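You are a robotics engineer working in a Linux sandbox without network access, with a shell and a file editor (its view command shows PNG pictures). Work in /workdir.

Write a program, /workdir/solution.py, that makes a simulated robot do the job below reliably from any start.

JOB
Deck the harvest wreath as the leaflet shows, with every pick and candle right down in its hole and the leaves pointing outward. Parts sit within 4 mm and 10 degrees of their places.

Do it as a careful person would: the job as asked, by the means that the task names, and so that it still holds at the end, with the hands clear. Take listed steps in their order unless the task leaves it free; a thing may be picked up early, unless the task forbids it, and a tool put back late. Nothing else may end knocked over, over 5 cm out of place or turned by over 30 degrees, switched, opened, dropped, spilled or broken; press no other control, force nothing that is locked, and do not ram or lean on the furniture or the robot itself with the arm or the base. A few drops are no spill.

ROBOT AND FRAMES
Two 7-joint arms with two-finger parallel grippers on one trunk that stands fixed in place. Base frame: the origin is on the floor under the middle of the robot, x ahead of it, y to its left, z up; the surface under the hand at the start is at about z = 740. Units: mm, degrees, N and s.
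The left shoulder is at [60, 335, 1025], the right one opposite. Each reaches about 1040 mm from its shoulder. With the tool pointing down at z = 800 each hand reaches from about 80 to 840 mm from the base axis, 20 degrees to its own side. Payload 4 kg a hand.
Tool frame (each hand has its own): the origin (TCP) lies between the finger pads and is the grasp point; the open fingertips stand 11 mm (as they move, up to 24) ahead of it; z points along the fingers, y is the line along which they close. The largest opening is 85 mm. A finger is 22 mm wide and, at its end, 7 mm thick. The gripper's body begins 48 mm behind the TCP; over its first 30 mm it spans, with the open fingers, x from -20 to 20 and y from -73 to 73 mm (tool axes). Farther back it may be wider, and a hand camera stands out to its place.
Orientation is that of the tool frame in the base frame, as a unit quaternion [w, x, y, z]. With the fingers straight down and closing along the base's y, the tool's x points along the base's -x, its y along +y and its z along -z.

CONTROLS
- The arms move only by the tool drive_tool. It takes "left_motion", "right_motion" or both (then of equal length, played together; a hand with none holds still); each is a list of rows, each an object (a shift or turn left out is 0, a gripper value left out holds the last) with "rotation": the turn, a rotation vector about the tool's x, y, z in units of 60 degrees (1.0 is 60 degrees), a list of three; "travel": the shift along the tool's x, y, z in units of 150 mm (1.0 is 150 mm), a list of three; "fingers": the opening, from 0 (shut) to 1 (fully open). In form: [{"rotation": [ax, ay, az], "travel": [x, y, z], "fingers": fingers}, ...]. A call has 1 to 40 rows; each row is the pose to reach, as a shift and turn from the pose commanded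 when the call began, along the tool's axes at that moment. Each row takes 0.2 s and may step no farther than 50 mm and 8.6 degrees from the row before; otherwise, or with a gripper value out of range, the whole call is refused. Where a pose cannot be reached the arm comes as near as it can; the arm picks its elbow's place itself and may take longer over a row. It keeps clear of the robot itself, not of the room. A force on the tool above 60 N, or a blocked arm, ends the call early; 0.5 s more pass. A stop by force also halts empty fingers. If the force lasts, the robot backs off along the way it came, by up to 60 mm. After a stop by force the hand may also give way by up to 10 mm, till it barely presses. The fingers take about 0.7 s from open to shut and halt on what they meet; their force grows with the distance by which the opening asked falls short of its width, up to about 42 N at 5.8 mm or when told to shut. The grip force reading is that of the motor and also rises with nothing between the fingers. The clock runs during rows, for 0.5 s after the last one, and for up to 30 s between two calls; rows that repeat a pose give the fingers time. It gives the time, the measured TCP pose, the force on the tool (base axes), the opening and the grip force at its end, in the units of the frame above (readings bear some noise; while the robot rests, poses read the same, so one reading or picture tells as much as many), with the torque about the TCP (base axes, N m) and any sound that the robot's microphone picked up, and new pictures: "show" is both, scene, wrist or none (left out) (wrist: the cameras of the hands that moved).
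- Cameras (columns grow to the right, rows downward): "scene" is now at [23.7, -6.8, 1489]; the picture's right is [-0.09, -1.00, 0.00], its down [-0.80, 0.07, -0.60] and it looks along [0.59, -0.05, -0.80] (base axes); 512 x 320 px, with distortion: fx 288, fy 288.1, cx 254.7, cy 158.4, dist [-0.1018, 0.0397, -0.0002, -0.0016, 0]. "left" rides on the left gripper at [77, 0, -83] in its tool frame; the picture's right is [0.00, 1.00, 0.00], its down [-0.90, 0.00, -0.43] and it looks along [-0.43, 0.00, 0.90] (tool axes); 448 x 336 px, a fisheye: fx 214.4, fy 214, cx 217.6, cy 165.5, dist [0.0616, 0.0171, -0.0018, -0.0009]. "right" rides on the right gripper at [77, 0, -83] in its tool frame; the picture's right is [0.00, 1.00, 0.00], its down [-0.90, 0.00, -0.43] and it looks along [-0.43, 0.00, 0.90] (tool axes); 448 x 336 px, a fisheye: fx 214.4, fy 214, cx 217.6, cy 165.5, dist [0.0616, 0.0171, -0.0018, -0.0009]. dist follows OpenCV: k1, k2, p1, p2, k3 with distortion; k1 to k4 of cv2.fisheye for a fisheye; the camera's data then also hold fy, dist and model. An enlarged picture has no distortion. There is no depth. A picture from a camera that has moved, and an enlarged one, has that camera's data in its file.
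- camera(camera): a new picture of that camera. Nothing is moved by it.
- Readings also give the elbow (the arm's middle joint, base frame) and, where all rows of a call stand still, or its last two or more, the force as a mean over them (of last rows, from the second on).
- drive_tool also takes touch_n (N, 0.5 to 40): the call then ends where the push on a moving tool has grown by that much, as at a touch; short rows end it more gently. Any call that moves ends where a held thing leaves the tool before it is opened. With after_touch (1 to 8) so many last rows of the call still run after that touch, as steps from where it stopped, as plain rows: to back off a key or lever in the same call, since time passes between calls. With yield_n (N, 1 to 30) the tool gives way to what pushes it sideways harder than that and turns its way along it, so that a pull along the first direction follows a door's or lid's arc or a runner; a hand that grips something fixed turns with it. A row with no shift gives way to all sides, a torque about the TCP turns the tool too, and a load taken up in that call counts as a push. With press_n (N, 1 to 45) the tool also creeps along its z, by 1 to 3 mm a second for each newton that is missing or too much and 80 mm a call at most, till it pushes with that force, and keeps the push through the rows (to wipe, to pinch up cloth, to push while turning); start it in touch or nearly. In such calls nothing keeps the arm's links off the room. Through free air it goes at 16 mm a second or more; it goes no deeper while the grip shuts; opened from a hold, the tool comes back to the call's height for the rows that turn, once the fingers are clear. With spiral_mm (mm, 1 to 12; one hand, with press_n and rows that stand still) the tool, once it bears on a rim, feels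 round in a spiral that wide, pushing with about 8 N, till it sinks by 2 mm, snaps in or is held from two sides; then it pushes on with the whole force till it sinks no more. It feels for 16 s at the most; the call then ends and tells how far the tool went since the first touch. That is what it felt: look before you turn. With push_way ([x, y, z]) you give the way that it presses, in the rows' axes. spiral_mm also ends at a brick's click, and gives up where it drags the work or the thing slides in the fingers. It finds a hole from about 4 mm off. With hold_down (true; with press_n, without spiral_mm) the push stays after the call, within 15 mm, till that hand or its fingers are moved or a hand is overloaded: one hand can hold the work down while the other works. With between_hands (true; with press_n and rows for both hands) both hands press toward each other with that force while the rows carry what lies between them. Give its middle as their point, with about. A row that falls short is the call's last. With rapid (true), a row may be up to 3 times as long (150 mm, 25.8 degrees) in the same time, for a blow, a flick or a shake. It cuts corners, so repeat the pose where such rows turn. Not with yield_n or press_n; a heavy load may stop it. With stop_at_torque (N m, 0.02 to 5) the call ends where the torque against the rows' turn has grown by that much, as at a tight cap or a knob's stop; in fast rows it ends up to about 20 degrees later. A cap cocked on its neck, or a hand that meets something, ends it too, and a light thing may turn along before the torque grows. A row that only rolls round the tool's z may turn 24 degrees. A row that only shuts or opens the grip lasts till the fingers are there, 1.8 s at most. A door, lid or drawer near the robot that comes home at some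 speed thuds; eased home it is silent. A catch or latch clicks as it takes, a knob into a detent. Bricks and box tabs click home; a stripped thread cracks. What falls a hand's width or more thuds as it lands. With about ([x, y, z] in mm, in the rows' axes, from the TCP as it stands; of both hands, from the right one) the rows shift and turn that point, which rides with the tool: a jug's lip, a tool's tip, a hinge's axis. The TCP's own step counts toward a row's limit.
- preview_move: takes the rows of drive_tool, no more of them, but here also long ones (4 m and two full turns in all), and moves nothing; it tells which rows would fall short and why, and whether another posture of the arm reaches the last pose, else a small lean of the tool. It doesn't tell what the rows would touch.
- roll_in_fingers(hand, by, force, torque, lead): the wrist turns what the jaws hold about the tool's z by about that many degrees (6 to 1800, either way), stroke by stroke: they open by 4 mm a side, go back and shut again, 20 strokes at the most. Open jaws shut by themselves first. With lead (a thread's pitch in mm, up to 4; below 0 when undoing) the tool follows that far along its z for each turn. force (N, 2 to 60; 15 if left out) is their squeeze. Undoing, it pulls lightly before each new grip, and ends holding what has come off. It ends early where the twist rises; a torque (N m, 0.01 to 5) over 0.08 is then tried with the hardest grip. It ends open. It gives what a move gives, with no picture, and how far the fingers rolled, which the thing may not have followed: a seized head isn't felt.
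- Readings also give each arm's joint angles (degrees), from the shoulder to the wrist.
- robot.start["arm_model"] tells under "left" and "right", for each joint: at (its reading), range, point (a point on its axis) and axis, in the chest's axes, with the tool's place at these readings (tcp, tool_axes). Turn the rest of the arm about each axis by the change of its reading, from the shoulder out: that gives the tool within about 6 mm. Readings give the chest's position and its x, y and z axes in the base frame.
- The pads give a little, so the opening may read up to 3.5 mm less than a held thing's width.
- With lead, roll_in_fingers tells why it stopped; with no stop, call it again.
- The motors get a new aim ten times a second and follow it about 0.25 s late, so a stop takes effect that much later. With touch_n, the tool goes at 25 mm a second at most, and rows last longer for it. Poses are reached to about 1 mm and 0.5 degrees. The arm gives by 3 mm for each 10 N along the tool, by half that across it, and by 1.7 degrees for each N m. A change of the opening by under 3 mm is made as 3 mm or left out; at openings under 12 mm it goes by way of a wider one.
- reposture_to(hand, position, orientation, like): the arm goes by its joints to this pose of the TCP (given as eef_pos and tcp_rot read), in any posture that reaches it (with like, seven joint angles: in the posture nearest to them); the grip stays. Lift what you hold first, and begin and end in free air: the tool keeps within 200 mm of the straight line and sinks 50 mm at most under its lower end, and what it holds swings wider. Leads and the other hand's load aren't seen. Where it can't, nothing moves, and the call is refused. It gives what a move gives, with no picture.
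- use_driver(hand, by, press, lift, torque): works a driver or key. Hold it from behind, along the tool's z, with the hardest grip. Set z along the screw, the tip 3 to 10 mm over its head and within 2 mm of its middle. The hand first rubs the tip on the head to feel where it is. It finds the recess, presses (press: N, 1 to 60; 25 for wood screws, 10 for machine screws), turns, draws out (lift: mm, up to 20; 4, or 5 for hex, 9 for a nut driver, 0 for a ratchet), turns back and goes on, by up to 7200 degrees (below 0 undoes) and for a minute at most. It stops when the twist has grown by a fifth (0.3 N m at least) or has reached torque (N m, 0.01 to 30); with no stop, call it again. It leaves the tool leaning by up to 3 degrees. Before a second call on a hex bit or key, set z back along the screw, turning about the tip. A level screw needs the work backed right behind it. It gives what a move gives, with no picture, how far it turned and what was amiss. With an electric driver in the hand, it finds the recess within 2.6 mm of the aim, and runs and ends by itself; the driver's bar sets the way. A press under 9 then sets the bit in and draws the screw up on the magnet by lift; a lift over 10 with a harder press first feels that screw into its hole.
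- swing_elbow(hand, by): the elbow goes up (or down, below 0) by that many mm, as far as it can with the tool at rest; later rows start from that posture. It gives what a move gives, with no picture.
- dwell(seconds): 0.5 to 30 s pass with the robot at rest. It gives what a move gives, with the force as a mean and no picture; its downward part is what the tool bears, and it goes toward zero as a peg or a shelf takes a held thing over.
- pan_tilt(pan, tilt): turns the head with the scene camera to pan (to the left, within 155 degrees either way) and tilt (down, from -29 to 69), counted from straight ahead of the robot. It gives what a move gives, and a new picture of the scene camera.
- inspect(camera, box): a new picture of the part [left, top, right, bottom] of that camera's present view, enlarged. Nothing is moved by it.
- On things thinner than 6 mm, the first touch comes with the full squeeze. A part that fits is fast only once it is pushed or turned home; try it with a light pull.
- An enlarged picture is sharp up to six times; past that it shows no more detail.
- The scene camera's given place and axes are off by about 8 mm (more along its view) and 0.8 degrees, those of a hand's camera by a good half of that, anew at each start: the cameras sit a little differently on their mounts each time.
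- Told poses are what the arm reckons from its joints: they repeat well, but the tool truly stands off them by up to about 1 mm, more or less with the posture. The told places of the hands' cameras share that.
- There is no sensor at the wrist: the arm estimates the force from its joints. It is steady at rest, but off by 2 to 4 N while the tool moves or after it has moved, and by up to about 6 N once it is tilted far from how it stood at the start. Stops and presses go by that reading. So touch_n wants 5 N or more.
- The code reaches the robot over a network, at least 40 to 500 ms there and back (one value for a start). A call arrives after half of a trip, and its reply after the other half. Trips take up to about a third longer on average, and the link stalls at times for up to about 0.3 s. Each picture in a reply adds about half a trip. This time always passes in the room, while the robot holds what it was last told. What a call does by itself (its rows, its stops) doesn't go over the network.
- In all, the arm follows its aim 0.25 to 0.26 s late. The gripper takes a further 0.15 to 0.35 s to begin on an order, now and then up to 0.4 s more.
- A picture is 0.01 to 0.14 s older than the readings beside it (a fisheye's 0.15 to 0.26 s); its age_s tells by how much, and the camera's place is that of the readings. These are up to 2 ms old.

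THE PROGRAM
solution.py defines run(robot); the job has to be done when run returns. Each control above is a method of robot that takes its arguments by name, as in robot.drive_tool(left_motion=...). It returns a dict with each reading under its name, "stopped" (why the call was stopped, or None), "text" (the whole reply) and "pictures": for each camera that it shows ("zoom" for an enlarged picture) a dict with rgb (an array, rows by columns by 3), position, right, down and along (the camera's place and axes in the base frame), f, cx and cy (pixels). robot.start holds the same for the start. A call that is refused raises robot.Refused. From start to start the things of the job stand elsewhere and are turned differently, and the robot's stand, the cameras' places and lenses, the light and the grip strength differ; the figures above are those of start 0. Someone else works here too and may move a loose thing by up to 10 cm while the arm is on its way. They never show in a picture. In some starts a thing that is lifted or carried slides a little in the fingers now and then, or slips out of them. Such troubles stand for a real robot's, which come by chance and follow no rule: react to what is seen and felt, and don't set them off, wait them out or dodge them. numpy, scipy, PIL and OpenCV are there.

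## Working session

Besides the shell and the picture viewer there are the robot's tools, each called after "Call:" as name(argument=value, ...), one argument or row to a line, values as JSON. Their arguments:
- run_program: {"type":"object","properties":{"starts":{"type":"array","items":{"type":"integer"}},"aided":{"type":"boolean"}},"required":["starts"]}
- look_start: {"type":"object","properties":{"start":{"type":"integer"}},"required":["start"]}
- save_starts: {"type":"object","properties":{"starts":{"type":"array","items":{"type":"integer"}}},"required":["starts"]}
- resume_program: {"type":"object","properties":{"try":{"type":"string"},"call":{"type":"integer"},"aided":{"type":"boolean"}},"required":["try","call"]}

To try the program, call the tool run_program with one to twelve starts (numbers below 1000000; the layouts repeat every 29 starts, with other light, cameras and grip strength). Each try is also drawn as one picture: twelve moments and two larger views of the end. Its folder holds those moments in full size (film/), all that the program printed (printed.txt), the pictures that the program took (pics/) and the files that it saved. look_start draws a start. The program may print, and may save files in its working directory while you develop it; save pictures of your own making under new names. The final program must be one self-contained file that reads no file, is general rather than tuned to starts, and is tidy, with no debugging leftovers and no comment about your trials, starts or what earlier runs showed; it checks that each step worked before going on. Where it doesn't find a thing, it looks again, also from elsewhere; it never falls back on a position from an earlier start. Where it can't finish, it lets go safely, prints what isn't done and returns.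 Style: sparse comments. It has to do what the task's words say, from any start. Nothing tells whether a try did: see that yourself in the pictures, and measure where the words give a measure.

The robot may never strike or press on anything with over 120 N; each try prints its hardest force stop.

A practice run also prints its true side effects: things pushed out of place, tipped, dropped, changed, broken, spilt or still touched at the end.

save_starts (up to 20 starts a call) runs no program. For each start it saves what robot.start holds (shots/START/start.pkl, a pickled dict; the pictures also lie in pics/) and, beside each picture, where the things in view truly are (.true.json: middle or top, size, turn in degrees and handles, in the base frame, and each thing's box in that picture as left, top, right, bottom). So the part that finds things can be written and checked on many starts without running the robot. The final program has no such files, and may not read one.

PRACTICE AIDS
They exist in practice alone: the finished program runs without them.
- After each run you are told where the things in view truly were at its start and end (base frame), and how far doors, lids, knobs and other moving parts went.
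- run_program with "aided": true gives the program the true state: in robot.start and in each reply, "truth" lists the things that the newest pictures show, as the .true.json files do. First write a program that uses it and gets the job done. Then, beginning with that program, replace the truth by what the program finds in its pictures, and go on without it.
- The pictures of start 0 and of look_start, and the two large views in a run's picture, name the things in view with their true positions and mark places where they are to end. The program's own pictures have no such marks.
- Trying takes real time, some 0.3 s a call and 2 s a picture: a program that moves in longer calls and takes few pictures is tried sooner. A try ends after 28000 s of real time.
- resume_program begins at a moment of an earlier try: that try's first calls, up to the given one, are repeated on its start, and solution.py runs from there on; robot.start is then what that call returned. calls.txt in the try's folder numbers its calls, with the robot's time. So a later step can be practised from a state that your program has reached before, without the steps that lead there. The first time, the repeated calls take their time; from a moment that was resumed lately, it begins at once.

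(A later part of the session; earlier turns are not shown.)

Call:
run_program(
  starts=[29,38,51,40],
  aided=true,
)

```text
start 29: the program ran to its end; ended at 842 s after 460 calls; force stops 0; side effects: none; picture: runs/012_start29/film.png
truly, at the start (base frame, mm): vine wreath ring middle [607.0, -6.0, 762.0], turned -90.0 degrees; beeswax candle middle [646.0, 269.0, 792.0], turned -90.0 degrees; red leaf pick middle [486.0, 261.0, 763.0], turned -33.0 degrees; orange pumpkin pick middle [410.0, 132.0, 766.0], turned -136.0 degrees; pine cone pick middle [641.0, 184.0, 783.0], turned -90.0 degrees; beeswax candle middle [711.0, 270.0, 792.0], turned -90.0 degrees; yellow leaf pick middle [571.0, 287.0, 779.0], turned 0.0 degrees; white pumpkin pick middle [571.0, 184.0, 777.0], turned -90.0 degrees; pine cone pick middle [711.0, 185.0, 783.0], turned -90.0 degrees; beeswax candle middle [647.0, -281.0, 792.0], turned -90.0 degrees; red leaf pick middle [422.0, -371.0, 745.0], turned 179.0 degrees; orange pumpkin pick middle [444.0, -218.0, 766.0], turned -117.0 degrees; pine cone pick middle [642.0, -196.0, 783.0], turned -90.0 degrees; beeswax candle middle [712.0, -280.0, 792.0], turned -90.0 degrees; yellow leaf pick middle [501.0, -357.0, 745.0], turned 98.0 degrees; white pumpkin pick middle [553.0, -151.0, 764.0], turned -178.0 degrees
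truly, at the end (base frame, mm): vine wreath ring middle [606.0, -6.0, 762.0], turned -90.0 degrees; beeswax candle middle [534.0, 66.0, 797.0], turned -99.0 degrees; red leaf pick middle [495.0, 40.0, 785.0], turned 70.0 degrees; orange pumpkin pick middle [504.0, -6.0, 783.0], turned -138.0 degrees; pine cone pick middle [567.0, 89.0, 789.0], turned 21.0 degrees; beeswax candle middle [679.0, 66.0, 797.0], turned -124.0 degrees; yellow leaf pick middle [654.0, 106.0, 784.0], turned -26.0 degrees; white pumpkin pick middle [606.0, 97.0, 783.0], turned -10.0 degrees; pine cone pick middle [700.0, 34.0, 789.0], turned -142.0 degrees; beeswax candle middle [534.0, -77.0, 797.0], turned -32.0 degrees; red leaf pick middle [718.0, -51.0, 784.0], turned -111.0 degrees; orange pumpkin pick middle [709.0, -5.0, 783.0], turned -150.0 degrees; pine cone pick middle [512.0, -45.0, 789.0], turned -48.0 degrees; beeswax candle middle [679.0, -77.0, 797.0], turned -63.0 degrees; yellow leaf pick middle [561.0, -117.0, 785.0], turned 158.0 degrees; white pumpkin pick middle [607.0, -107.0, 783.0], turned -179.0 degrees
The wreath is decked.

start 38: the program ran to its end; ended at 2168 s after 1148 calls; force stops 0; side effects: none; picture: runs/012_start38/film.png
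truly, at the start (base frame, mm): vine wreath ring middle [705.0, -72.0, 762.0], turned -90.0 degrees; beeswax candle middle [746.0, 203.0, 792.0], turned -90.0 degrees; red leaf pick middle [489.0, 205.0, 745.0], turned 101.0 degrees; orange pumpkin pick middle [511.0, 102.0, 766.0], turned 47.0 degrees; pine cone pick middle [741.0, 118.0, 783.0], turned -90.0 degrees; beeswax candle middle [811.0, 203.0, 792.0], turned -90.0 degrees; yellow leaf pick middle [686.0, 171.0, 754.0], turned -104.0 degrees; white pumpkin pick middle [671.0, 118.0, 777.0], turned -90.0 degrees; pine cone pick middle [858.0, 126.0, 761.0], turned 99.0 degrees; beeswax candle middle [744.0, -347.0, 792.0], turned -90.0 degrees; red leaf pick middle [558.0, -393.0, 750.0], turned 55.0 degrees; orange pumpkin pick middle [595.0, -301.0, 764.0], turned -125.0 degrees; pine cone pick middle [739.0, -262.0, 783.0], turned -90.0 degrees; beeswax candle middle [809.0, -347.0, 792.0], turned -90.0 degrees; yellow leaf pick middle [669.0, -364.0, 779.0], turned 180.0 degrees; white pumpkin pick middle [669.0, -262.0, 777.0], turned -90.0 degrees
truly, at the end (base frame, mm): vine wreath ring middle [630.0, -31.0, 762.0], turned -52.0 degrees; beeswax candle middle [642.0, 70.0, 797.0], turned -68.0 degrees; red leaf pick middle [519.0, -72.0, 785.0], turned 135.0 degrees; orange pumpkin pick middle [550.0, -94.0, 783.0], turned 117.0 degrees; pine cone pick middle [541.0, 19.0, 789.0], turned -22.0 degrees; beeswax candle middle [731.0, -43.0, 797.0], turned -57.0 degrees; yellow leaf pick middle [609.0, 85.0, 784.0], turned -18.0 degrees; white pumpkin pick middle [567.0, 49.0, 783.0], turned -104.0 degrees; pine cone pick middle [680.0, 58.0, 789.0], turned 66.0 degrees; beeswax candle middle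 [529.0, -19.0, 797.0], turned -25.0 degrees; red leaf pick middle [747.0, -4.0, 785.0], turned -92.0 degrees; orange pumpkin pick middle [710.0, 32.0, 783.0], turned 49.0 degrees; pine cone pick middle [719.0, -81.0, 789.0], turned -74.0 degrees; beeswax candle middle [618.0, -133.0, 797.0], turned 28.0 degrees; yellow leaf pick middle [662.0, -148.0, 784.0], turned -165.0 degrees; white pumpkin pick middle [693.0, -112.0, 783.0], turned -82.0 degrees
Not in place: yellow leaf

start 51: the program ran to its end; ended at 2201 s after 1004 calls; force stops 0; side effects: none; picture: runs/012_start51/film.png
truly, at the start (base frame, mm): vine wreath ring middle [605.0, -115.0, 762.0], turned -90.0 degrees; beeswax candle middle [645.0, 160.0, 792.0], turned -90.0 degrees; red leaf pick middle [457.0, 169.0, 749.0], turned -29.0 degrees; orange pumpkin pick middle [467.0, 59.0, 765.0], turned 167.0 degrees; pine cone pick middle [640.0, 75.0, 783.0], turned -90.0 degrees; beeswax candle middle [710.0, 160.0, 792.0], turned -90.0 degrees; yellow leaf pick middle [560.0, 144.0, 763.0], turned 73.0 degrees; white pumpkin pick middle [570.0, 75.0, 777.0], turned -90.0 degrees; pine cone pick middle [710.0, 75.0, 783.0], turned -90.0 degrees; beeswax candle middle [645.0, -390.0, 792.0], turned -90.0 degrees; red leaf pick middle [441.0, -422.0, 755.0], turned -144.0 degrees; orange pumpkin pick middle [416.0, -230.0, 766.0], turned -72.0 degrees; pine cone pick middle [640.0, -305.0, 783.0], turned -90.0 degrees; beeswax candle middle [710.0, -390.0, 792.0], turned -90.0 degrees; yellow leaf pick middle [552.0, -443.0, 750.0], turned -167.0 degrees; white pumpkin pick middle [570.0, -305.0, 777.0], turned -90.0 degrees
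truly, at the end (base frame, mm): vine wreath ring middle [617.0, -84.0, 762.0], turned -90.0 degrees; beeswax candle middle [545.0, -11.0, 797.0], turned -51.0 degrees; red leaf pick middle [505.0, -49.0, 785.0], turned 107.0 degrees; orange pumpkin pick middle [515.0, -84.0, 783.0], turned 97.0 degrees; pine cone pick middle [583.0, 11.0, 797.0], turned 20.0 degrees; beeswax candle middle [690.0, -12.0, 797.0], turned -145.0 degrees; yellow leaf pick middle [570.0, -196.0, 784.0], turned 157.0 degrees; white pumpkin pick middle [618.0, 18.0, 783.0], turned -76.0 degrees; pine cone pick middle [712.0, -46.0, 789.0], turned -88.0 degrees; beeswax candle middle [390.0, -145.0, 783.0], turned -83.0 degrees; red leaf pick middle [713.0, -143.0, 785.0], turned -174.0 degrees; orange pumpkin pick middle [720.0, -85.0, 783.0], turned -56.0 degrees; pine cone pick middle [523.0, -123.0, 789.0], turned -40.0 degrees; beeswax candle middle [545.0, -155.0, 797.0], turned 2.0 degrees; yellow leaf pick middle [408.0, 46.0, 745.0], turned -33.0 degrees; white pumpkin pick middle [617.0, -186.0, 783.0], turned -75.0 degrees
dev time limit

start 40: the program ran to its end; ended at 2202 s after 1122 calls; force stops 0; side effects: wreath gourd on the floor; wreath leaf is still touched; picture: runs/012_start40/film.png
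truly, at the start (base frame, mm): vine wreath ring middle [612.0, -60.0, 762.0], turned -91.0 degrees; beeswax candle middle [655.0, 214.0, 792.0], turned -91.0 degrees; red leaf pick middle [507.0, 238.0, 763.0], turned -178.0 degrees; orange pumpkin pick middle [524.0, 176.0, 767.0], turned 179.0 degrees; pine cone pick middle [649.0, 129.0, 783.0], turned -91.0 degrees; beeswax candle middle [720.0, 214.0, 792.0], turned -91.0 degrees; yellow leaf pick middle [581.0, 233.0, 779.0], turned -1.0 degrees; white pumpkin pick middle [579.0, 130.0, 777.0], turned -91.0 degrees; pine cone pick middle [763.0, 137.0, 766.0], turned 108.0 degrees; beeswax candle middle [649.0, -336.0, 792.0], turned -91.0 degrees; red leaf pick middle [457.0, -396.0, 745.0], turned 42.0 degrees; orange pumpkin pick middle [417.0, -285.0, 766.0], turned 96.0 degrees; pine cone pick middle [645.0, -251.0, 783.0], turned -91.0 degrees; beeswax candle middle [714.0, -336.0, 792.0], turned -91.0 degrees; yellow leaf pick middle [574.0, -353.0, 779.0], turned 179.0 degrees; white pumpkin pick middle [554.0, -294.0, 775.0], turned -11.0 degrees
truly, at the end (base frame, mm): vine wreath ring middle [309.0, -17.0, 753.0], turned -26.0 degrees; beeswax candle middle [655.0, 214.0, 792.0], turned -91.0 degrees; red leaf pick middle [126.0, 25.0, 745.0], turned 94.0 degrees; orange pumpkin pick middle [24.0, 480.0, 21.0], turned 42.0 degrees; pine cone pick middle [639.0, -125.0, 765.0], turned 126.0 degrees; beeswax candle middle [720.0, 214.0, 792.0], turned -91.0 degrees; yellow leaf pick middle [364.0, -106.0, 776.0], turned 135.0 degrees; white pumpkin pick middle [218.0, 27.0, 774.0], turned -66.0 degrees; pine cone pick middle [315.0, 85.0, 780.0], turned -117.0 degrees; beeswax candle middle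 [414.0, 44.0, 790.0], turned -20.0 degrees; red leaf pick middle [395.0, 67.0, 776.0], turned -27.0 degrees; orange pumpkin pick middle [353.0, 75.0, 774.0], turned -177.0 degrees; pine cone pick middle [318.0, -163.0, 756.0], turned 91.0 degrees; beeswax candle middle [397.0, -148.0, 783.0], turned -104.0 degrees; yellow leaf pick middle [257.0, 48.0, 775.0], turned -124.0 degrees; white pumpkin pick middle [401.0, -61.0, 774.0], turned 65.0 degrees
dev time limit
```

```bash
cd /workdir; ls; wc -l src/*; ls runs | tail -20
```

```text
build.sh
cal0.py
cal0_keep.pkl
cal_start0.pkl
colours0.pkl
dev.py
e1.py
e2.py
e3.py
e4.py
fits.pkl
gv.py
ld.py
lib.py
lib0.py
montage.py
nodbg.py
pics
runs
sf.py
shots
showlog.py
solution.py
src
start0
t.py
t2.py
t3.py
tab.py
tp.py
v
  387 src/s1_geom.py
  228 src/s2_ring.py
  236 src/s3_parts.py
  284 src/s4_arm.py
  153 src/s5_plan.py
  167 src/s6_setup.py
  257 src/s7_job.py
 1712 total
009_start29
009_start33
010_start30
010_start31
010_start32
010_start34
010_start35
010_start37
010_start38
010_start39
010_start40
010_start51
010_start54
010_start56
011_start29
011_start38
012_start29
012_start38
012_start40
012_start51
```

```bash
cd /workdir; cat src/s1_geom.py src/s2_ring.py
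```

```text
"""Decks the harvest wreath: pumpkins, pine cones, leaves, then candles."""
import itertools
from functools import lru_cache

import cv2
import numpy as np
from scipy.ndimage import gaussian_filter, maximum_filter
from scipy.optimize import least_squares
from scipy.spatial.transform import Rotation

# ---------------------------------------------------------------- geometry

UP = np.array([0.0, 0.0, 1.0])
norm = np.linalg.norm


def unit(v):
    v = np.asarray(v, float)
    return v / np.maximum(norm(v, axis=-1, keepdims=True), 1e-9)


def turn(degrees):
    return Rotation.from_rotvec(np.asarray(degrees, float), degrees=True).as_matrix()


def frame(R=np.eye(3), p=(0, 0, 0)):
    R, p = np.asarray(R, float), np.asarray(p, float)
    T = np.zeros(np.broadcast_shapes(R.shape[:-2], p.shape[:-1]) + (4, 4))
    T[..., :3, :3], T[..., :3, 3], T[..., 3, 3] = R, p, 1
    return T


def spin(axis, degrees):
    return frame(turn(np.multiply.outer(degrees, np.eye(3)[axis])))


def shift(p):
    return frame(p=p)


def inv(T):
    R = np.swapaxes(T[..., :3, :3], -1, -2)
    return frame(R, -(R @ T[..., :3, 3:])[..., 0])


def carry(T, X):
    """Points X (n, 3) or one point, moved by one pose or by many."""
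    X = np.asarray(X)
    if X.ndim == 1:
        return T[..., :3, :3] @ X + T[..., :3, 3]
    return X @ np.swapaxes(T[..., :3, :3], -1, -2) + T[..., None, :3, 3]


def angle(a, b):
    return np.degrees(np.arccos(np.clip((unit(a) * unit(b)).sum(-1), -1, 1)))


def rotation_between(A, B):
    trace = (A[..., :3, :3] * B[..., :3, :3]).sum((-1, -2))
    return np.degrees(np.arccos(np.clip((trace - 1) / 2, -1, 1)))


def wrap(degrees, period=360):
    return (degrees + period / 2) % period - period / 2


def heading(T):
    return np.degrees(np.arctan2(T[1, 0], T[0, 0]))


def level(x, y, z, yaw):
    return frame(turn(yaw * UP), (x, y, z))


def pointing(z):
    """Poses whose z is the given direction."""
    z = unit(z)
    x = unit(np.cross(np.where(np.abs(z[..., 1:2]) < 0.9, (0, 1, 0), (1, 0, 0)), z))
    return frame(np.stack([x, np.cross(z, x), z], -1))


def swung(pose, pivot, direction):
    """The pose turned about a pivot, by the shortest way, till its z has that direction."""
    rotation = turn(unit(np.cross(pose[:3, 2], direction)) * angle(pose[:3, 2], direction))
    return frame(rotation, pivot) @ shift(-pivot) @ pose


def circle(n):
    a = np.arange(n) * 2 * np.pi / n
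    return np.c_[np.cos(a), np.sin(a), np.zeros(n)]


def directions(n):
    i = np.arange(n)
    z = 1 - (2 * i + 1) / n
    r = np.sqrt(1 - z * z)
    return np.c_[r * np.cos(2.39996 * i), r * np.sin(2.39996 * i), z]


def lattice(*axes):
    return np.stack(np.meshgrid(*axes, indexing='ij'), -1).astype(float)


def box_distance(X, lo, hi):
    x, y, z = (np.maximum(lo[i] - X[..., i], X[..., i] - hi[i]) for i in range(3))
    outside = np.sqrt(np.maximum(x, 0) ** 2 + np.maximum(y, 0) ** 2 + np.maximum(z, 0) ** 2)
    return outside + np.minimum(np.maximum(np.maximum(x, y), z), 0)


def box_corners(lo, hi):
    return lattice(*zip(lo, hi)).reshape(-1, 3)


def box_surface(lo, hi, step):
    X = lattice(*[np.linspace(a, b, int(np.ceil((b - a) / step)) + 1) for a, b in zip(lo, hi)]).reshape(-1, 3)
    return X[box_distance(X, lo, hi) > -1e-6]


class Outline:
    """Signed distance to a plane polygon."""

    def __init__(self, polygon):
        self.origin = polygon.min(0) - 45
        size = ((np.ptp(polygon, axis=0) + 90) * 4).astype(int)
        inside = np.zeros(size[::-1], np.uint8)
        cv2.fillPoly(inside, [np.round((polygon - self.origin) * 4).astype(np.int32)], 1)
        self.table = (cv2.distanceTransform(1 - inside, cv2.DIST_L2, 0) - cv2.distanceTransform(inside, cv2.DIST_L2, 0)) / 4

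    def __call__(self, a, b):
        i = np.clip(((b - self.origin[1]) * 4 + 0.5).astype(int), 0, self.table.shape[0] - 1)
        j = np.clip(((a - self.origin[0]) * 4 + 0.5).astype(int), 0, self.table.shape[1] - 1)
        return self.table[i, j]


def mirrored(half):
    half = np.array(half, float)
    return np.r_[half, half[::-1] * (-1, 1)]


class Lathe:
    """A round piece about the part's z, given as (radius, height) pairs."""
    convex = True

    def __init__(self, colour, profile, rough=0.3):
        self.colour, self.profile, self.rough = colour, np.array(profile, float), rough
        self.outline = Outline(mirrored(profile))
        self.vertices = np.concatenate([circle(20) * r + UP * z for r, z in profile])
        r, z = self.profile.T
        heights = np.linspace(z[0], z[-1], int(np.ptp(z) / 4) + 2)
        self.surface = np.concatenate([circle(12) * np.interp(h, z, r) + UP * h for h in heights])
        self.middle = UP * np.average(heights, weights=np.interp(heights, z, r))

    def distance(self, X):
        return self.outline(np.hypot(X[..., 0], X[..., 1]), X[..., 2])

    def nearness(self, eye):
        return self.middle[2] * np.sign(eye[2] - 30)


class Blade:
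    """The leaf itself: a dished sheet that rises along the part's x."""
    convex, rough = False, 0.5
    HALF = [(3, -0.5), (6.5, -3), (10, -2), (13.3, 0.5), (17, 1.8), (20, 3.3), (18, 7.3), (14.7, 11), (18.5, 14.7),
            (20.3, 18.5), (22.4, 26.3), (14.7, 27.2), (7.7, 24.3), (7.3, 29.5), (5.6, 34.3), (0.2, 42)]
    ROOT = shift((7, 0, 32)) @ spin(1, -35.0)

    def __init__(self, colour):
        self.colour = colour
        edge = mirrored(self.HALF)
        self.outline = Outline(edge)
        self.vertices = self.on_sheet(edge)
        inner = lattice(np.arange(-20, 21, 4), np.arange(0, 41, 4)).reshape(-1, 2)
        inner = self.on_sheet(inner[self.outline(*inner.T) < -1])
        self.surface = np.r_[self.vertices, inner]
        self.middle = inner.mean(0)

    @staticmethod
    def dish(across, along):
        return 0.0034 * np.minimum((along - 19) ** 2, 600) + 0.0058 * np.minimum(across ** 2, 520) - 1.6

    def on_sheet(self, P):
        return carry(self.ROOT, np.c_[P[:, 1], P[:, 0], self.dish(*P.T)])

    def distance(self, X):
        along, across, off = np.moveaxis(carry(inv(self.ROOT), X), -1, 0)
        return np.hypot(np.maximum(self.outline(across, along), 0), off - self.dish(across, along)) - 1

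    def nearness(self, eye):
        return 99 * np.sign(eye[0] - 7)


class Shape:
    """A kind of part. Its origin is the tip that goes into the hole; the first piece is the showy one.

    It is gripped within a span of heights, where it has that width. Rests are the tilts at which it can be laid down.
    """

    def __init__(self, name, pieces, span, width, rests, depth=18, blob=8):
        self.name, self.pieces, self.depth, self.blob = name, pieces, depth, blob
        self.span, self.width, self.rests = span, width, rests
        self.round = pieces[0].convex
        self.surface = np.concatenate([p.surface for p in pieces])
        self.middle, self.anchor = pieces[0].middle, np.mean(span) * UP
        self.radius = norm(self.surface - self.middle, axis=1).max()

    def turned_by(self, A, B):
        return angle(A[..., :3, 2], B[..., :3, 2]) if self.round else rotation_between(A, B)

    def moved_by(self, A, B):
        return norm(carry(A, self.anchor) - carry(B, self.anchor), axis=-1)

    def distance(self, X):
        return np.min([piece.distance(X) for piece in self.pieces], 0)


PIN = Lathe('pin', [(3, 0), (4, 2), (4, 18)])
STEM = Lathe('stem', [(2.9, 44), (2.2, 52)])
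SLEEVE = Lathe('sleeve', [(7.5, 18), (7.5, 33.7), (6, 34.7)])
PUMPKIN = [(7, 18), (12.5, 19.9), (15.5, 22), (17.5, 26.5), (17.9, 32), (17.4, 37), (15.8, 41.5), (10, 45)]
CONE = [(10, 18), (14, 27), (15.3, 37), (14.4, 47), (10.5, 57), (5, 66), (1, 69)]
CANDLE = [(10.5, 0), (10.5, 78), (9, 84), (2, 87)]
SHAPES = {
    'orange': Shape('orange pumpkin', (Lathe('orange', PUMPKIN, 0.6), PIN, STEM), (29, 34), 36.7, (60, 75)),
    'white': Shape('white pumpkin', (Lathe('white', PUMPKIN, 0.6), PIN, STEM), (29, 34), 36.7, (60, 75)),
    'cone': Shape('pine cone', (Lathe('cone', CONE, 1.0), PIN), (33, 43), 33.7, (72,)),
    'red': Shape('red leaf', (Blade('red'), SLEEVE, PIN), (20, 34), 15.0, (55, 70, 85, 100), blob=6),
    'yellow': Shape('yellow leaf', (Blade('yellow'), SLEEVE, PIN), (20, 34), 15.0, (55, 70, 85, 100), blob=6),
    'candle': Shape('candle', (Lathe('wax', CANDLE),), (40, 78), 20.7, (0, 90), depth=21, blob=7),
}

# The leaflet's view from above, clockwise from the far hole, and its steps.
PATTERN = ['orange', 'red', 'candle', 'cone', 'white', 'yellow', 'candle', 'cone'] * 2
STEPS = [('white', 'orange'), ('cone',), ('yellow', 'red'), ('candle',)]

# The ring's frame is the middle of its top face; each hole's x points outward.
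RING_TOP, RING_HEIGHT = 775.0, 26.0
HOLES = spin(2, -22.5 * np.arange(16)) @ shift((102, 0, 0))
RIMS = np.array([14.7 if kind == 'candle' else 8.4 for kind in PATTERN])

# The board's frame is the middle of its top face.
BOARD_SIZE, BOARD_THICK, RACK_HEIGHT = np.array([140.0, 340.0]), 9.0, 20.0
RACK_HOLES = np.array([[(a, side * y, RACK_HEIGHT), (b, side * y, RACK_HEIGHT)] for side in (-1, 1)
                       for a, b, y in ((-105, -35, 190), (-105, -35, 275), (35, 105, 190), (40, 105, 275))], float)
RACKS = [(a - (edge, edge, RACK_HEIGHT), b + (edge, edge, 0)) for (a, b), edge in zip(RACK_HOLES, (13.3, 13.3, 13.3, 20.5) * 2)]
LEAFLET_FOOT, LEAFLET_LEAN, LEAFLET_SIZE = 170.0, 30.0, (210.0, 300.0)


def tip_reach(opening):
    """How far the fingertips stand ahead of the TCP."""
    return 11 + 57.15 * (np.sqrt(1 - ((opening / 2 - 5.4) / 57.15) ** 2) - 0.76)


def hand_boxes(narrow, wide):
    """The gripper as (lo, hi, sampling step), over all openings from narrow to wide."""
    a, b, front, back = narrow / 2, wide / 2, tip_reach(narrow), tip_reach(wide)
    finger = [((-11, a, back - 39), (11, b + 7, front), 3.5),
              ((-8, a + 7, back - 45), (8, b + 13.5, front - 6.5), 4.5),
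              ((-18, a + 1, back - 58), (18, b + 15, front - 39), 7),
              ((-14, a + 15, back - 60), (14, b + 32, front - 44), 8),
              ((-19, 0, -52), (19, min(b + 40, 72), back - 58), 10)]
    other = [((lo[0], -hi[1], lo[2]), (hi[0], -lo[1], hi[2]), step) for lo, hi, step in finger]
    body = [((-20, -71, -95), (20, 71, -48), 14),
            ((-36, -40, -150), (36, 40, -72), 18),
            ((36, -16, -125), (96, 16, -70), 14),
            ((-62, -18, -128), (-36, 18, -82), 16),
            ((36, -46, -185), (82, 46, -140), 22)]
    return finger + other + body


@lru_cache(maxsize=None)
def hand_points(narrow, wide):
    """Points all over the gripper and its wrist, each with a radius."""
    boxes = hand_boxes(narrow, wide)
    clouds = [box_surface(*box) for box in boxes] + [np.outer(np.arange(-160, -330, -30), UP)]
    radii = [max(0, box[2] - 5) * 0.35 for box in boxes] + [52]
    return np.concatenate(clouds).astype(np.float32), np.repeat(radii, [len(c) for c in clouds]).astype(np.float32)


def hand_distance(X, narrow, wide):
    wrist = np.hypot(np.hypot(X[..., 0], X[..., 1]), X[..., 2] - np.clip(X[..., 2], -320, -160)) - 50
    return np.min([box_distance(X, lo, hi) for lo, hi, _ in hand_boxes(narrow, wide)] + [wrist], 0)


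class Part:
    def __init__(self, kind, pose, quality=0.0, evidence=0.0):
        self.kind, self.shape, self.pose = kind, SHAPES[kind], pose
        self.quality, self.evidence = quality, evidence
        self.hole = None

    @property
    def middle(self):
        return carry(self.pose, self.shape.middle)

    @property
    def tilt(self):
        return angle(self.pose[:3, 2], UP)


class World:
    """What stands on the table, as distances."""
    FAR = 30.0

    def __init__(self, ring):
        self.ring = ring
        self.board = shift(-RING_HEIGHT * UP) @ level(*ring[:3, 3], 0)
        self.leaflet = self.board @ shift((LEAFLET_FOOT - 10, 0, -BOARD_THICK))
        self.leaflet_width = LEAFLET_SIZE[0] + 70
        self.parts = []

    @property
    def table(self):
        return self.board[2, 3] - BOARD_THICK

    def seat(self, hole):
        return self.ring @ HOLES[hole] @ shift(-SHAPES[PATTERN[hole]].depth * UP)

    def empty_holes(self, kinds=SHAPES):
        filled = [part.hole for part in self.parts]
        return [hole for hole, kind in enumerate(PATTERN) if kind in kinds and hole not in filled]

    def move_ring(self, ring):
        for part in self.parts:
            if part.hole is not None:
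                part.pose = ring @ inv(self.ring) @ part.pose
        self.ring = ring

    def mouths(self):
        """The middles of all holes in the ring and the racks."""
        return np.r_[(self.ring @ HOLES)[:, :3, 3], carry(self.board, RACK_HOLES.reshape(-1, 3))]

    def sunk(self, pose):
        """How deep a part at this pose stands in a hole."""
        mouths = self.mouths()
        x, y, z = carry(inv(pose), mouths[norm(mouths - pose[:3, 3], axis=1).argmin()])
        return z if np.hypot(x, y) < 5 and 2 < z < 27 and pose[2, 2] > 0.9 else 0.0

    def seats_near(self, shape, middle):
        """Upright poses in those holes that put the part's middle near this place."""
        poses = []
        for mouth in self.mouths():
            pose = level(*mouth - shape.depth * UP, np.degrees(np.arctan2(*(middle - mouth)[1::-1])))
            if norm((carry(pose, shape.middle) - middle) * (1, 1, 0.4)) < 12:
                poses.append(pose)
        return poses

    def leaflet_distance(self, X):
        L = carry(inv(self.leaflet @ spin(1, LEAFLET_LEAN)).astype(X.dtype), X)
        return box_distance(L, (0, -self.leaflet_width, -99), (150, self.leaflet_width, LEAFLET_SIZE[1]))

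    def fixed_distance(self, X):
        B = carry(inv(self.board).astype(X.dtype), X)
        d = np.minimum(X[:, 2] - self.table, self.leaflet_distance(X))
        low = np.flatnonzero(B[:, 2] < RING_HEIGHT + 20 + self.FAR)
        if len(low):
            B, R = B[low], X[low] - self.ring[:3, 3]
            section = np.c_[np.hypot(R[:, 0], R[:, 1]), np.zeros(len(R)), R[:, 2]]
            near = np.minimum(box_distance(section, (81, -99, -22), (123, 99, -4)) - 4.5,
                              box_distance(B, (*-BOARD_SIZE, -99), (*BOARD_SIZE, 0)))
            lo, hi = B.min(0) - self.FAR, B.max(0) + self.FAR
            for box in RACKS:
                if (box[0] < hi).all() and (box[1] > lo).all():
                    near = np.minimum(near, box_distance(B, *box))
            d[low] = np.minimum(d[low], near)
        return d

    def parts_distance(self, X, skip=None):
        d = np.full(len(X), self.FAR * 3)
        low = np.flatnonzero(X[:, 2] < self.table + 105 + self.FAR * 3)
        L = X[low]
        for part in self.parts:
            if part is not skip:
                off = L - part.middle.astype(X.dtype)
                rough = np.sqrt(np.einsum('ij,ij->i', off, off)) - part.shape.radius
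                near = np.flatnonzero(rough < 15)
                rough[near] = part.shape.distance(carry(inv(part.pose), L[near]))
                d[low] = np.minimum(d[low], rough)
        return d

    def distance(self, X, skip=None):
        flat = X.reshape(-1, 3)
        return np.minimum(self.fixed_distance(flat), self.parts_distance(flat, skip)).reshape(X.shape[:-1])

    def hand_clearance(self, tools, narrow, wide, skip=None):
        points, radii = hand_points(round(narrow), round(wide))
        return (self.distance(carry(tools.astype(np.float32), points), skip) - radii).min(-1)


# ---------------------------------------------------------------- pictures, ring and board

def camera_pose(picture):
    axes = np.array([picture['right'], picture['down'], picture['along']], float).T
    return frame(Rotation.from_matrix(axes).as_matrix(), picture['position'])


TABLE, BOARD, MOSS = (141, 160, 140), (180, 152, 113), (140, 144, 80)


def tones(rgb):
    """Redness, blueness and brightness, on a log scale."""
    r, g, b = np.moveaxis(np.log(np.asarray(rgb, np.float32) + 8), -1, 0)
    return np.stack([r - g, b - g, g], -1)


def balanced(rgb):
    """The picture without its colour cast, judged by the table, the board and the moss."""
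    usual, gain = np.array([TABLE, BOARD, MOSS], float), np.ones(3)
    pixels = rgb[::6, ::6].reshape(-1, 3) + 1.0
    for reach in (0.16, 0.1, 0.06, 0.05):
        apart = norm((tones(pixels * gain)[:, None] - tones(usual)) * (1, 1, 0.12), axis=-1)
        plain = apart.min(1) < reach
        if plain.mean() > 0.05:
            gain = np.median(usual[apart.argmin(1)[plain]] / pixels[plain], 0)
    return (rgb * (1 + (gain / gain.mean() - 1) * (1 - (rgb / 255) ** 6))).astype(np.float32)


class View:
    """An undistorted picture, its camera's pose and where no gripper hides the scene."""

    def __init__(self, rgb, f, centre, pose, open=None):
        self.rgb, self.f, self.centre, self.pose = rgb, f, np.array(centre, float), pose
        self.open = np.ones(rgb.shape[:2], np.uint8) if open is None else open

    @classmethod
    def of(cls, picture, pose):
        return cls(balanced(picture['rgb']), picture['f'], (picture['cx'], picture['cy']), pose)

    def hide_hand(self, tool, opening):
        for lo, hi, _ in hand_boxes(opening, opening)[:11]:
            corners = carry(tool, box_corners(np.subtract(lo, 1), np.add(hi, 1)))
            if self.depth(corners).min() > 5:
                cv2.fillConvexPoly(self.open, cv2.convexHull(self.project(corners).astype(np.int32)), 0)

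    def close_up(self, target, radius, grain):
        """The same view turned to the target, with so many mm to a pixel there."""
        n = int(radius / grain)
        near = View(self.rgb, norm(target - self.eye) / grain, (n, n), shift(self.eye) @ pointing(target - self.eye))
        uv = self.project(self.eye + 500 * near.rays(lattice(*[np.arange(2 * n + 1)] * 2)[..., ::-1]))
        blur = 0.4 * self.f / near.f
        near.rgb = lookup(cv2.GaussianBlur(self.rgb, (0, 0), blur) if blur > 0.6 else self.rgb, uv)
        near.open = (lookup(self.open.astype(np.float32), uv) > 0.99).astype(np.uint8)
        return near

    @property
    def eye(self):
        return self.pose[:3, 3]

    def depth(self, X):
        return (X - self.eye) @ self.pose[:3, 2]

    def project(self, X):
        x = (X - self.eye) @ self.pose[:3, :3]
        return x[..., :2] / np.maximum(x[..., 2:], 1) * self.f + self.centre

    def rays(self, uv):
        return unit(np.concatenate([(uv - self.centre) / self.f, np.ones(uv.shape[:-1] + (1,))], -1) @ self.pose[:3, :3].T)

    def on_plane(self, uv, z):
        d = self.rays(uv)
        return self.eye + d * ((z - self.eye[2]) / d[..., 2:])

    def sample(self, X, image=None):
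        return lookup(self.rgb if image is None else image, self.project(X))

    def shows(self, X):
        return self.sample(X, self.open) > 0


def lookup(image, uv):
    flat = uv.reshape(-1, 2).astype(np.float32)
    padded = np.resize(flat, (len(flat) // 1024 + 1, 1024, 2))
    values = cv2.remap(image, padded, None, cv2.INTER_LINEAR).reshape((-1,) + image.shape[2:])
    return values[:len(flat)].reshape(uv.shape[:-1] + image.shape[2:])


def is_moss(rgb):
    r, g, b = np.moveaxis(rgb, -1, 0)
    return (r < 1.1 * g) & (r > 0.7 * g) & (b < 0.72 * g) & (g > 35)


def spot_ring(view, around, reach):
    """The middle of the ring's green top, or None."""
    steps = np.arange(-reach - 150, reach + 150, 2.0)
    X = lattice(around[0] + steps, around[1] + steps, [around[2]])[:, :, 0]
    moss = is_moss(view.sample(X)).astype(np.float32)
    r = norm(lattice(np.arange(-146, 147, 2), np.arange(-146, 147, 2)), axis=-1)
    band, beside = np.abs(r - 102) < 19, np.abs(np.abs(r - 102) - 35) < 9
    score = cv2.filter2D(moss, -1, band / band.sum() - beside / beside.sum(), borderType=cv2.BORDER_CONSTANT)
    return X[np.unravel_index(score.argmax(), score.shape)] if score.max() > 0.2 else None


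def find_rim(view, centre, radius, reach):
    """The middle of a hole's brass rim in the ring's top plane, or None."""
    spokes = circle(40)
    if view.shows(centre + spokes * radius).mean() < 0.4:
        return None
    steps = np.arange(-reach, reach + 0.1, 0.6)
    tries = centre + lattice(steps, steps, [0]).reshape(-1, 1, 3)

    def on_rim(centres):
        outside, inside = view.sample(centres + spokes * (radius + 1.6)), view.sample(centres + spokes * (radius - 1.1))
        step = (inside - outside) / (outside[..., 1:2] + 10)
        brass = (step[..., 0] - step[..., 1] > 0.06) | (step[..., 0] > 0.15)
        return is_moss(outside) & brass & (step[..., 0] > -0.2)

    centre = tries[cv2.GaussianBlur(on_rim(tries).sum(1).astype(np.float32).reshape(len(steps), -1), (0, 0), 0.8).argmax(), 0]
    radii = radius + np.arange(-1.1, 1.51, 0.1)
    for _ in range(3):
        good = spokes[on_rim(centre)]
        if len(good) < 20:
            return None
        slope = norm(np.gradient(view.sample(centre + good[:, None] * radii[:, None]), axis=1), axis=2) ** 4 + 1e-9
        edge = (slope * radii).sum(1) / slope.sum(1)
        fit = least_squares(lambda x: np.r_[good[:, :2] @ x[:2] + x[2] - edge, x[2] - radius], (0, 0, radius),
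                            loss='soft_l1', f_scale=0.1)
        centre = centre + (*fit.x[:2], 0)
    return centre if np.median(np.abs(fit.fun)) < 0.25 and abs(fit.x[2] - radius) < 0.9 else None


def find_rims(view, ring, holes, reach):
    found = {i: find_rim(view, (ring @ HOLES[i])[:3, 3], RIMS[i], reach) for i in holes}
    holes = [i for i in found if found[i] is not None]
    return holes, np.array([found[i] for i in holes])


def find_ring(view, ring, holes, reach):
    """Those of these empty holes that show in a view of the whole ring, and their middles."""
    middle = spot_ring(view, ring[:3, 3], reach)
    if middle is None:
        return [], []
    rings = shift(middle) @ spin(2, heading(ring) + np.arange(-45, 45, 0.5))
    inner = np.concatenate([carry(HOLES[i], circle(12) * RIMS[i] * k) for i in holes for k in (0.15, 0.4)])
    light = view.sample(carry(rings, inner))[..., 1].mean(1)
    darkest = [i for i in np.argsort(light) if light[i] == light[max(i - 20, 0):i + 21].min()]
    return max((find_rims(view, rings[i], holes, 6) for i in darkest[:4]), key=lambda found: len(found[0]))


def adjust_ring(ring, holes, centres):
    """The ring moved in its plane so that these holes lie at these centres."""
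    def posed(x):
        return shift((x[0], x[1], 0)) @ ring @ spin(2, x[2])

    def misses(x):
        return np.r_[((posed(x) @ HOLES[holes])[:, :2, 3] - centres[:, :2]).ravel(), 0.2 * x[2]]

    return posed(least_squares(misses, np.zeros(3), loss='soft_l1', f_scale=0.3).x)


def calibrate(sightings, ring):
    """From rims seen in several views: the ring's pose, the camera's error on its mount and the worst miss."""
    def unpack(x):
        return level(*x[:4]), frame(turn(x[7:]), x[4:7])

    def misses(x):
        posed, error = unpack(x)
        out = [0.6 * (x[2] - RING_TOP), 0.12 * x[4:7], 1.2 * x[7:]]
        for view, holes, uv in sightings:
            seen = carry(inv(view.pose @ error), (posed @ HOLES[holes])[:, :3, 3])
            miss = seen[:, :2] - (uv - view.centre) / view.f * seen[:, 2:]
            out += [3 * (miss - miss.mean(0)).ravel(), 2 * miss.mean(0)]
        return np.hstack(out)

    start = np.r_[ring[:3, 3], heading(ring), np.zeros(6)]
    start = least_squares(misses, start, loss='soft_l1').x
    fit = least_squares(misses, start, loss='cauchy', f_scale=1.5)
    return *unpack(fit.x), np.abs(fit.fun[7:]).max() / 2


def surfaces(view):
    """Masks of the table, of wood and of paper."""
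    red, blue, light = np.moveaxis(tones(cv2.blur(view.rgb, (3, 3))), -1, 0)
    masks = (red < -0.04) & (blue > -0.3), (red > 0.06) & (red < 0.3) & (blue < -0.2), (red > -0.02) & (blue > -0.2) & (light > 4.8)
    return [(mask * view.open).astype(np.float32) for mask in masks]


def align(views, borders, pose, points, normals, thickness):
    """The pose slid over the table till these edge points lie where each view's border map falls from 1 to -1."""
    for reach in (50, 20, 8, 5):
        P, N, s = carry(pose, points), normals @ pose[:3, :3].T, np.linspace(-reach, reach, 41)
        rows, offsets = [], []
        for view, border in zip(views, borders):
            edge = P - np.outer(((view.eye - P) * N).sum(1) > 0, thickness * UP)
            side = view.sample(edge[:, None] + N[:, None] * s[:, None], border)
            crossing = np.cumsum(side, 1).argmax(1)
            near = np.take_along_axis(side, np.clip(crossing[:, None] + (-6, -2, 3, 7), 0, 40), 1)
            good = near @ (1, 1, -1, -1) > 3
            rows.append(np.c_[normals[:, :2], np.cross(points, normals)[:, 2] * np.pi / 180][good])
            offsets.append(s[crossing[good]] + reach / 40)
        rows, offsets = np.concatenate(rows), np.concatenate(offsets)
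        if len(rows) < 20:
            return None
        x = least_squares(lambda x: np.r_[rows @ x - offsets, 0.01 * x], np.zeros(3), loss='soft_l1', f_scale=0.5).x
        pose = pose @ level(x[0], x[1], 0, x[2])
    return pose


def find_board(views, board):
    borders = [wood - table for table, wood, _ in map(surfaces, views)]
    (a, b), t = BOARD_SIZE, np.linspace(-0.95, 0.95, 40)[:, None]
    sides = [((a, 0, 0), (0, b, 0)), ((-a, 0, 0), (0, b, 0)), ((0, b, 0), (a, 0, 0)), ((0, -b, 0), (a, 0, 0))]
    points = np.concatenate([middle + t * along for middle, along in sides])
    return align(views, borders, board, points, np.repeat(unit([middle for middle, _ in sides]), 40, 0), BOARD_THICK)


def find_leaflet(views, leaflet):
    """The middle of the leaflet's foot, or None."""
    borders = [paper - table for table, _, paper in map(surfaces, views)]
    across = np.outer(np.arange(-320, 321, 4), (0, 1, 0))
    leaflet = align(views, borders, leaflet, across[20:-20:2], np.tile((-1, 0, 0), (len(across[20:-20:2]), 1)), 0)
    if leaflet is None:
        return None
    margin = carry(leaflet @ spin(1, LEAFLET_LEAN), across + 4 * UP)
    paper = np.sign(sum(view.sample(margin, border) for view, border in zip(views, borders)))
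    return leaflet @ shift(across[np.convolve(paper, np.ones(int(LEAFLET_SIZE[0] / 2)), 'same').argmax()])
```

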